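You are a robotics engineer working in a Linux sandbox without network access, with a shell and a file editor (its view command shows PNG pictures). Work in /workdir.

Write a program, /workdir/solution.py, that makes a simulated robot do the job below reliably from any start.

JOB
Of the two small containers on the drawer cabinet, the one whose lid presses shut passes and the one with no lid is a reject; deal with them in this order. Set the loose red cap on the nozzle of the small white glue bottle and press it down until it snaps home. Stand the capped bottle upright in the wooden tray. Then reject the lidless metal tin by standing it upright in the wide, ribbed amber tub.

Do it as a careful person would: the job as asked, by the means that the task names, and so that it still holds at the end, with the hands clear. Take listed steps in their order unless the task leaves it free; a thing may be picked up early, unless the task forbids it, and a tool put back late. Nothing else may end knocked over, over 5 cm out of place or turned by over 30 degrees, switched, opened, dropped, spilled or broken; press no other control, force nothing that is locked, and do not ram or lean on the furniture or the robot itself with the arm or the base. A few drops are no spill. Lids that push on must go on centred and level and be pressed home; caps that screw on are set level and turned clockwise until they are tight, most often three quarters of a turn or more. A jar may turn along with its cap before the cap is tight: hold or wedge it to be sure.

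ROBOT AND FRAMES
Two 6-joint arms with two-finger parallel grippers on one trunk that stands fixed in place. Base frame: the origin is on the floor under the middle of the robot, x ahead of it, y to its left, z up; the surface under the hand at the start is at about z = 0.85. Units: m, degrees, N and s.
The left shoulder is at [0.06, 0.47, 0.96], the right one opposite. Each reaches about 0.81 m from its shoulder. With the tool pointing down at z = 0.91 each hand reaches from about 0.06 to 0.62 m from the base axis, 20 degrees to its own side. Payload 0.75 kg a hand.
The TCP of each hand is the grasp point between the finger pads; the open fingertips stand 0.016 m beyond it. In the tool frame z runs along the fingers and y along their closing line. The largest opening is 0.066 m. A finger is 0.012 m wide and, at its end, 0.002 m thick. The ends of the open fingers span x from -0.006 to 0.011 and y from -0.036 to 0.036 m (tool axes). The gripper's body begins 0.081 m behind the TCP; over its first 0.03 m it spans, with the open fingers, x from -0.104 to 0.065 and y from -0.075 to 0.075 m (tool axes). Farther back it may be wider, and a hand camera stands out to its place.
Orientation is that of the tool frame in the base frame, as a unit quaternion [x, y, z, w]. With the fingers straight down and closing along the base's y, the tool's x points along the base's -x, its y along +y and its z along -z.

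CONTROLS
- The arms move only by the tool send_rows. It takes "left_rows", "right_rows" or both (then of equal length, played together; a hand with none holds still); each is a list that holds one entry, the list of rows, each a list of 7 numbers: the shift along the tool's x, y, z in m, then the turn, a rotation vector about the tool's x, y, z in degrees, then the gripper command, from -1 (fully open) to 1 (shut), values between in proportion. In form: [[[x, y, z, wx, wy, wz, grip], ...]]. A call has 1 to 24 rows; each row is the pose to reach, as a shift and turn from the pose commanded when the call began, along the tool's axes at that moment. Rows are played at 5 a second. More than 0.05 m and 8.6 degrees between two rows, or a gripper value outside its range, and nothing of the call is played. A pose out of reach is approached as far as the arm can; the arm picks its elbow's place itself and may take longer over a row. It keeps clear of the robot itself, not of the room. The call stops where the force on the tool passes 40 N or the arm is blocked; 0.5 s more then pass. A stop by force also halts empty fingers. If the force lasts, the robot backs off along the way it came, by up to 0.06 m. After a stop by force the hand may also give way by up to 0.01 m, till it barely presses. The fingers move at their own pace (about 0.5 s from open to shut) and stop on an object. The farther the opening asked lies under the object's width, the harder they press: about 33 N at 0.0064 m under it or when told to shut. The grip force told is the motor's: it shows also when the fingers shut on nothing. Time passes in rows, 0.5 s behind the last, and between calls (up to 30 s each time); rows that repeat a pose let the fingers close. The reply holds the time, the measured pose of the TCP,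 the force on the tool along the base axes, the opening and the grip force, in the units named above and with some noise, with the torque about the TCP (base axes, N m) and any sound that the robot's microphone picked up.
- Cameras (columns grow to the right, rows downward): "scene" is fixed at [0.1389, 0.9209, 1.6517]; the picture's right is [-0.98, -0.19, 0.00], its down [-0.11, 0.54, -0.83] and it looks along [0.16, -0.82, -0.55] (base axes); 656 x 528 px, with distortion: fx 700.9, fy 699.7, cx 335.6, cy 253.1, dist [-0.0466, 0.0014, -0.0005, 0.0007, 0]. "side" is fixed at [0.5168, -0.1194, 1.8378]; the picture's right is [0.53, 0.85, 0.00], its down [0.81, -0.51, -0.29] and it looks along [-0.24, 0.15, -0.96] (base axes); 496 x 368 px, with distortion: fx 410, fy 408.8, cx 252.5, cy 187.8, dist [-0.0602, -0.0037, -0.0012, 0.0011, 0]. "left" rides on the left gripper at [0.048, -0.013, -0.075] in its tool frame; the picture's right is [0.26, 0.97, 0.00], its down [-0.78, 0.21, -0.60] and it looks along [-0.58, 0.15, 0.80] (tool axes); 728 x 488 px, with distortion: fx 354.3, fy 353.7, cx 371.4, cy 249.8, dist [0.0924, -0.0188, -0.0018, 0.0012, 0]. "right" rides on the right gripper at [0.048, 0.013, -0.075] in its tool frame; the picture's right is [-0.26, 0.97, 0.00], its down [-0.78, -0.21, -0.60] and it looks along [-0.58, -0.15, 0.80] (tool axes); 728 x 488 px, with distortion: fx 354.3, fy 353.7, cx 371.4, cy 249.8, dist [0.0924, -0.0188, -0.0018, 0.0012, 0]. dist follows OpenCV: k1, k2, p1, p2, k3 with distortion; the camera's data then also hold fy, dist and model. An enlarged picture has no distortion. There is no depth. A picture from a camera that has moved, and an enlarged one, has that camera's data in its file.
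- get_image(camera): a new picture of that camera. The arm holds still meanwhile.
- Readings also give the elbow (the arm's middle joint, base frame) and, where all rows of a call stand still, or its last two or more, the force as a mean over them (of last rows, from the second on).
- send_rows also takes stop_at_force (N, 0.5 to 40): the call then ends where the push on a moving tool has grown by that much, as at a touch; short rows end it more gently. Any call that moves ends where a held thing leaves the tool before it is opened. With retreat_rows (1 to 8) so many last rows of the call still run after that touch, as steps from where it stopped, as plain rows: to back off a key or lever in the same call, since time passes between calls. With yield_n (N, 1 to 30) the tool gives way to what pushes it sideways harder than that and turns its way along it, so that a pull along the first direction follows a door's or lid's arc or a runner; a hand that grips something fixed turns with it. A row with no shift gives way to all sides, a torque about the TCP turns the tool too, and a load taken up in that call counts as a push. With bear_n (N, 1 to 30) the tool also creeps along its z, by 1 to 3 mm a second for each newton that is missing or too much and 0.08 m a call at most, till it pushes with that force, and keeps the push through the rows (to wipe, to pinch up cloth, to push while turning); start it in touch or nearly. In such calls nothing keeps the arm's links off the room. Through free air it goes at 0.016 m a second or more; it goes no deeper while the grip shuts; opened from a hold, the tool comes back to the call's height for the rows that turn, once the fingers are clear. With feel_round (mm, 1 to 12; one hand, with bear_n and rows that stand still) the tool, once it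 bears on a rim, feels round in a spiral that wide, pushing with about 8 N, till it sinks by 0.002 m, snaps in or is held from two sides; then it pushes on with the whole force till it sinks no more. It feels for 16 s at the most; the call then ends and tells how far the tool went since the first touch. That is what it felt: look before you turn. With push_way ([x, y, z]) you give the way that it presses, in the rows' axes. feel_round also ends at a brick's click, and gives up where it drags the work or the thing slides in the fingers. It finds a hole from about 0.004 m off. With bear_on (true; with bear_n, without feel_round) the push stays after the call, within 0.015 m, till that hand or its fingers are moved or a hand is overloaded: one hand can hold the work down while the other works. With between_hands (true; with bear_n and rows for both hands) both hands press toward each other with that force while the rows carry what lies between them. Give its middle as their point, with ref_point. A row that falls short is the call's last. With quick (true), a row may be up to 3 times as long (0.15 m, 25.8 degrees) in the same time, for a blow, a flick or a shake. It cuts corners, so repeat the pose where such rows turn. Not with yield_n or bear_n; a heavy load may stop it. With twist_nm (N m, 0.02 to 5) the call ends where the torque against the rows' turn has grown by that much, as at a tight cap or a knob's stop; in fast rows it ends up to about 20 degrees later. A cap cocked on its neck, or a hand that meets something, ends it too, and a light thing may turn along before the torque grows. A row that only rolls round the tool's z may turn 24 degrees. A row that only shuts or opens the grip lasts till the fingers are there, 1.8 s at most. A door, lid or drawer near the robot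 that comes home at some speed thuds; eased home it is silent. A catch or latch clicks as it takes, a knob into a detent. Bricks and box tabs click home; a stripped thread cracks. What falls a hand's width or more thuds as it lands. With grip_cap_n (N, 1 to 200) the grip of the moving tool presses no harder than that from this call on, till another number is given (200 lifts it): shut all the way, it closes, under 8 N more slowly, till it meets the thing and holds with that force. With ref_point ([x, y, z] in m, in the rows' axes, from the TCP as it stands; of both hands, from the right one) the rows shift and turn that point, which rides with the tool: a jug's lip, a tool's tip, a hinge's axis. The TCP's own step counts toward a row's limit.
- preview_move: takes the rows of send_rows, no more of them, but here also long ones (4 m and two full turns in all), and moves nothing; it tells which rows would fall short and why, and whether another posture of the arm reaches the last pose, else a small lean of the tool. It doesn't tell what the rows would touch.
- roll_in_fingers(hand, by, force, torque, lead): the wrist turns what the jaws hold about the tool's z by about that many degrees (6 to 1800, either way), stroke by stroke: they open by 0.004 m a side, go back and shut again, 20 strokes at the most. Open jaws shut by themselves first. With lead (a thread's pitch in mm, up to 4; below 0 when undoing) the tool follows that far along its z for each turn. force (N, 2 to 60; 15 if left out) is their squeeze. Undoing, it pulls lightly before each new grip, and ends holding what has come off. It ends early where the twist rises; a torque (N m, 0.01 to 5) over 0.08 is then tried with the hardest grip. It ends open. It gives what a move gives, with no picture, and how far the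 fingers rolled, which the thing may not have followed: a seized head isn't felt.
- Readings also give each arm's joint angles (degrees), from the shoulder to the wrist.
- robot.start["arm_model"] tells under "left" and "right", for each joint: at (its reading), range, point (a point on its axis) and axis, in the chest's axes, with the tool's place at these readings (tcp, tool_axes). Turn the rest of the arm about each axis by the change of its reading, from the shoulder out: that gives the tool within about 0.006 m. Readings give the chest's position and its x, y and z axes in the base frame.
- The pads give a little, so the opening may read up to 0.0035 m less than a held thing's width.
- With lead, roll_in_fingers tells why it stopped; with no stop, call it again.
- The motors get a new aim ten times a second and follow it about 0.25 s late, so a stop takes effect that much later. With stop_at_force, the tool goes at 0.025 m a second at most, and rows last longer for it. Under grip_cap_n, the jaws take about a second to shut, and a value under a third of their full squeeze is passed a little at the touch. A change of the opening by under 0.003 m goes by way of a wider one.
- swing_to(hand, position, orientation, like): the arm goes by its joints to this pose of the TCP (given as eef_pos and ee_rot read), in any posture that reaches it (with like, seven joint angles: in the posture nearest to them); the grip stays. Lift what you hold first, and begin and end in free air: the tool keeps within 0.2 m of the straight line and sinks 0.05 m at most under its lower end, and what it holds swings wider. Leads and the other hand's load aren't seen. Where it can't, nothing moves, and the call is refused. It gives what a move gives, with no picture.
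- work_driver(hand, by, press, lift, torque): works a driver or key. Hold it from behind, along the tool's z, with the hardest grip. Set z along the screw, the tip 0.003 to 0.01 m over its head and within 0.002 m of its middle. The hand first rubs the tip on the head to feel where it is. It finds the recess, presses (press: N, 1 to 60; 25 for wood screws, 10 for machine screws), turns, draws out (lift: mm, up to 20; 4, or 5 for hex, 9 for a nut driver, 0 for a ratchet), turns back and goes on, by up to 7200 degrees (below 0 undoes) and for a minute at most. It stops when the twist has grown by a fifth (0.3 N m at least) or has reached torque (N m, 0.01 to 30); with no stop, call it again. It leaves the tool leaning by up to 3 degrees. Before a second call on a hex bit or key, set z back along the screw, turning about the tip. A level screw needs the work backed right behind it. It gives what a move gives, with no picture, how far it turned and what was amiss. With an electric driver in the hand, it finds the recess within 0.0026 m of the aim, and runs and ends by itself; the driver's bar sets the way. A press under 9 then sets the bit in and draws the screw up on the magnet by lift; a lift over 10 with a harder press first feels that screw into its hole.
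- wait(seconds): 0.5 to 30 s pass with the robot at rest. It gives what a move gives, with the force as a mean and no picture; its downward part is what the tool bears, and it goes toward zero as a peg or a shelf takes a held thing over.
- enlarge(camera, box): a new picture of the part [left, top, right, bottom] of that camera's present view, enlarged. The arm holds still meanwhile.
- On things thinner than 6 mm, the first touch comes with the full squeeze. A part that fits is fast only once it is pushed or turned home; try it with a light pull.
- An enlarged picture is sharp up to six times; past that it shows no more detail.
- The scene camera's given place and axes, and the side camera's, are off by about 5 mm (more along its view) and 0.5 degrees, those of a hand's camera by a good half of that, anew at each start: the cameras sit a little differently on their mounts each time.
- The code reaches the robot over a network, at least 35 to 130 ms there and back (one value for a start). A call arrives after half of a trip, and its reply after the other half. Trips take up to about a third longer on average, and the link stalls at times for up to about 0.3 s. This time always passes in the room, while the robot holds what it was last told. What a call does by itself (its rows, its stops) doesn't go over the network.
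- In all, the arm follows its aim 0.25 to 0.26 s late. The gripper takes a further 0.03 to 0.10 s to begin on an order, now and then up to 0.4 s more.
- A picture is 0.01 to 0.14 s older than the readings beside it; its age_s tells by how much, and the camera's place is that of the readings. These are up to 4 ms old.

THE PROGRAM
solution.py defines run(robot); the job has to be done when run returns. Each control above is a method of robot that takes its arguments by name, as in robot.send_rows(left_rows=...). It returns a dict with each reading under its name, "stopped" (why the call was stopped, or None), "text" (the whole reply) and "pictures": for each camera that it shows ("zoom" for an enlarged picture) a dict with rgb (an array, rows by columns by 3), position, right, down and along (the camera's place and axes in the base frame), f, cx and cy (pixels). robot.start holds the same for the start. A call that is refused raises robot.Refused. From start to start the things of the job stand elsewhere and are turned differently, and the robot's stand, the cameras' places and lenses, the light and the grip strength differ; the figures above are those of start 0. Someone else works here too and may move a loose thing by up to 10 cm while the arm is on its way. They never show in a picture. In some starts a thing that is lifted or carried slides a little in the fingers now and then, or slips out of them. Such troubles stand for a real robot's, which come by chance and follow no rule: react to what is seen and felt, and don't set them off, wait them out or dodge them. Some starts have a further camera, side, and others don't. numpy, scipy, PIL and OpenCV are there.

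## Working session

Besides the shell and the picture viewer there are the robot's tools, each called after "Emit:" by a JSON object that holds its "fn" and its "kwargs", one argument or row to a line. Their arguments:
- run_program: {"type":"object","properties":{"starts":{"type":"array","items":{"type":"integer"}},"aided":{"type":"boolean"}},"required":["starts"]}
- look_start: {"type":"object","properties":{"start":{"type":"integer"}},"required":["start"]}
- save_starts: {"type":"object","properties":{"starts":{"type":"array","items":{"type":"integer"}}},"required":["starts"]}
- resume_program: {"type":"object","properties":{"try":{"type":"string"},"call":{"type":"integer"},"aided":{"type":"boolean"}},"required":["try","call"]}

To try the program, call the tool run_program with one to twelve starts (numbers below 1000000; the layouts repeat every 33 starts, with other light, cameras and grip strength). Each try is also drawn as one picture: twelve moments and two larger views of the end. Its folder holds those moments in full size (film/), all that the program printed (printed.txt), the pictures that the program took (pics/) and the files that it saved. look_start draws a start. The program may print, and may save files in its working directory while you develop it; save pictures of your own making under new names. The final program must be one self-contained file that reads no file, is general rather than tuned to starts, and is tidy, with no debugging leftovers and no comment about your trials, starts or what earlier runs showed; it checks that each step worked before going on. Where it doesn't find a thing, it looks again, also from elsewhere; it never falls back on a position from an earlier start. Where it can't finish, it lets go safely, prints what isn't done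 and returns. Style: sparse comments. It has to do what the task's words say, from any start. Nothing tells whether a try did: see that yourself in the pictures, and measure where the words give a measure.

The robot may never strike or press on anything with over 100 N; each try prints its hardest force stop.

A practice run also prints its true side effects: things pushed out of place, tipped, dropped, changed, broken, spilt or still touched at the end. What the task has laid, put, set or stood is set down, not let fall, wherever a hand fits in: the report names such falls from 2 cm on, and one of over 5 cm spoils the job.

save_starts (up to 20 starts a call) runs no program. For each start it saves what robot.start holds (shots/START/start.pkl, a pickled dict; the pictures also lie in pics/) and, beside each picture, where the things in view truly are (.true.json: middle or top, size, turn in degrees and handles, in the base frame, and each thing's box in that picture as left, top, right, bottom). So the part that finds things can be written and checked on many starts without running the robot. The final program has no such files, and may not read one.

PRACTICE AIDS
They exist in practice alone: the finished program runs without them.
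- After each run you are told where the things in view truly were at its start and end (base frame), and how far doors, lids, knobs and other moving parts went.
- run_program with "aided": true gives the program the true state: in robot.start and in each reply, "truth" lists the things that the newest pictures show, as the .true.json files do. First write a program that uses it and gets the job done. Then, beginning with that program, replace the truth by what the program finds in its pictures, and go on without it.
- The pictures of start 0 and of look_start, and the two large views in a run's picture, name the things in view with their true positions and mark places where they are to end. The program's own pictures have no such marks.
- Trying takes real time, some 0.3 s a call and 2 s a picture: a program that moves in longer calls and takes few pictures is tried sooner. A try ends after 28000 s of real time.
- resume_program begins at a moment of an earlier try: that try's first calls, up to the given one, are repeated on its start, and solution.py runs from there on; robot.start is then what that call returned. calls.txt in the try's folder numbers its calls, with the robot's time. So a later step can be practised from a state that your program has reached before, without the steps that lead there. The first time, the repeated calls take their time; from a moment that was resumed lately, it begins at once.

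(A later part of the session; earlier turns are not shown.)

View /workdir/runs/054_start1030/film.png

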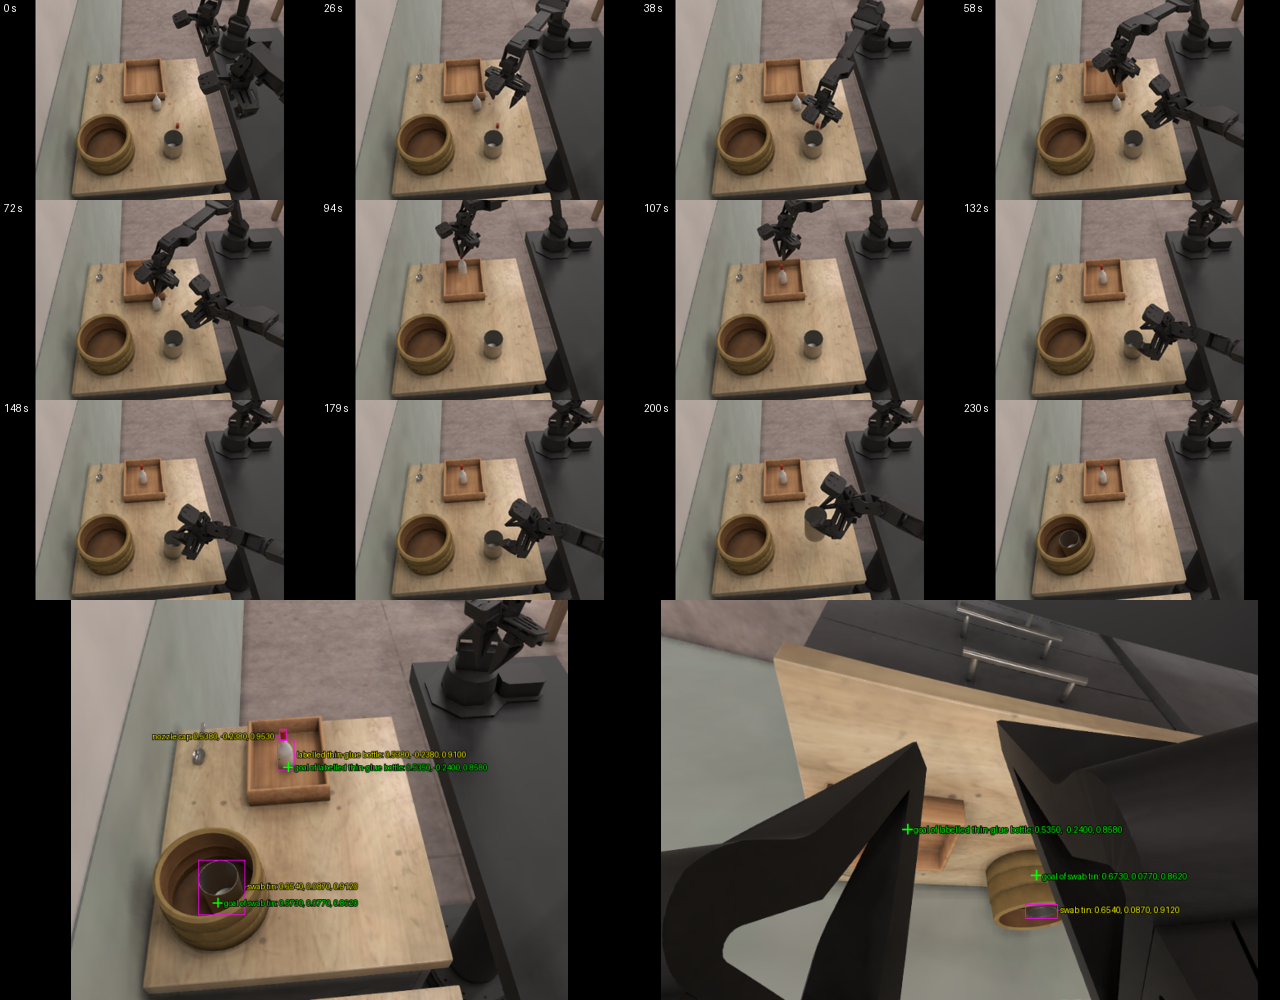

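View /workdir/runs/054_start1032/film.png

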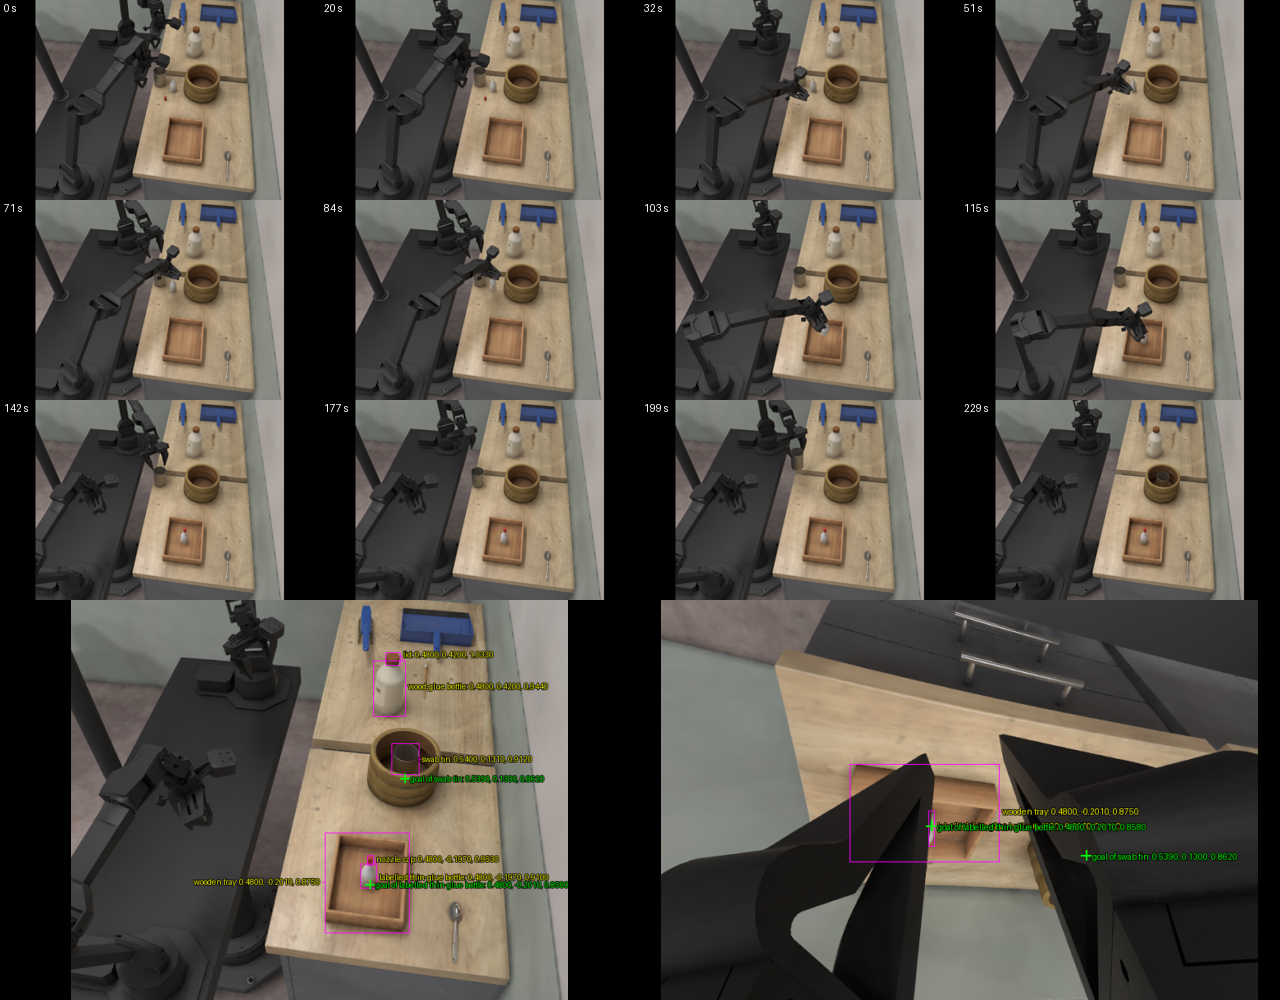

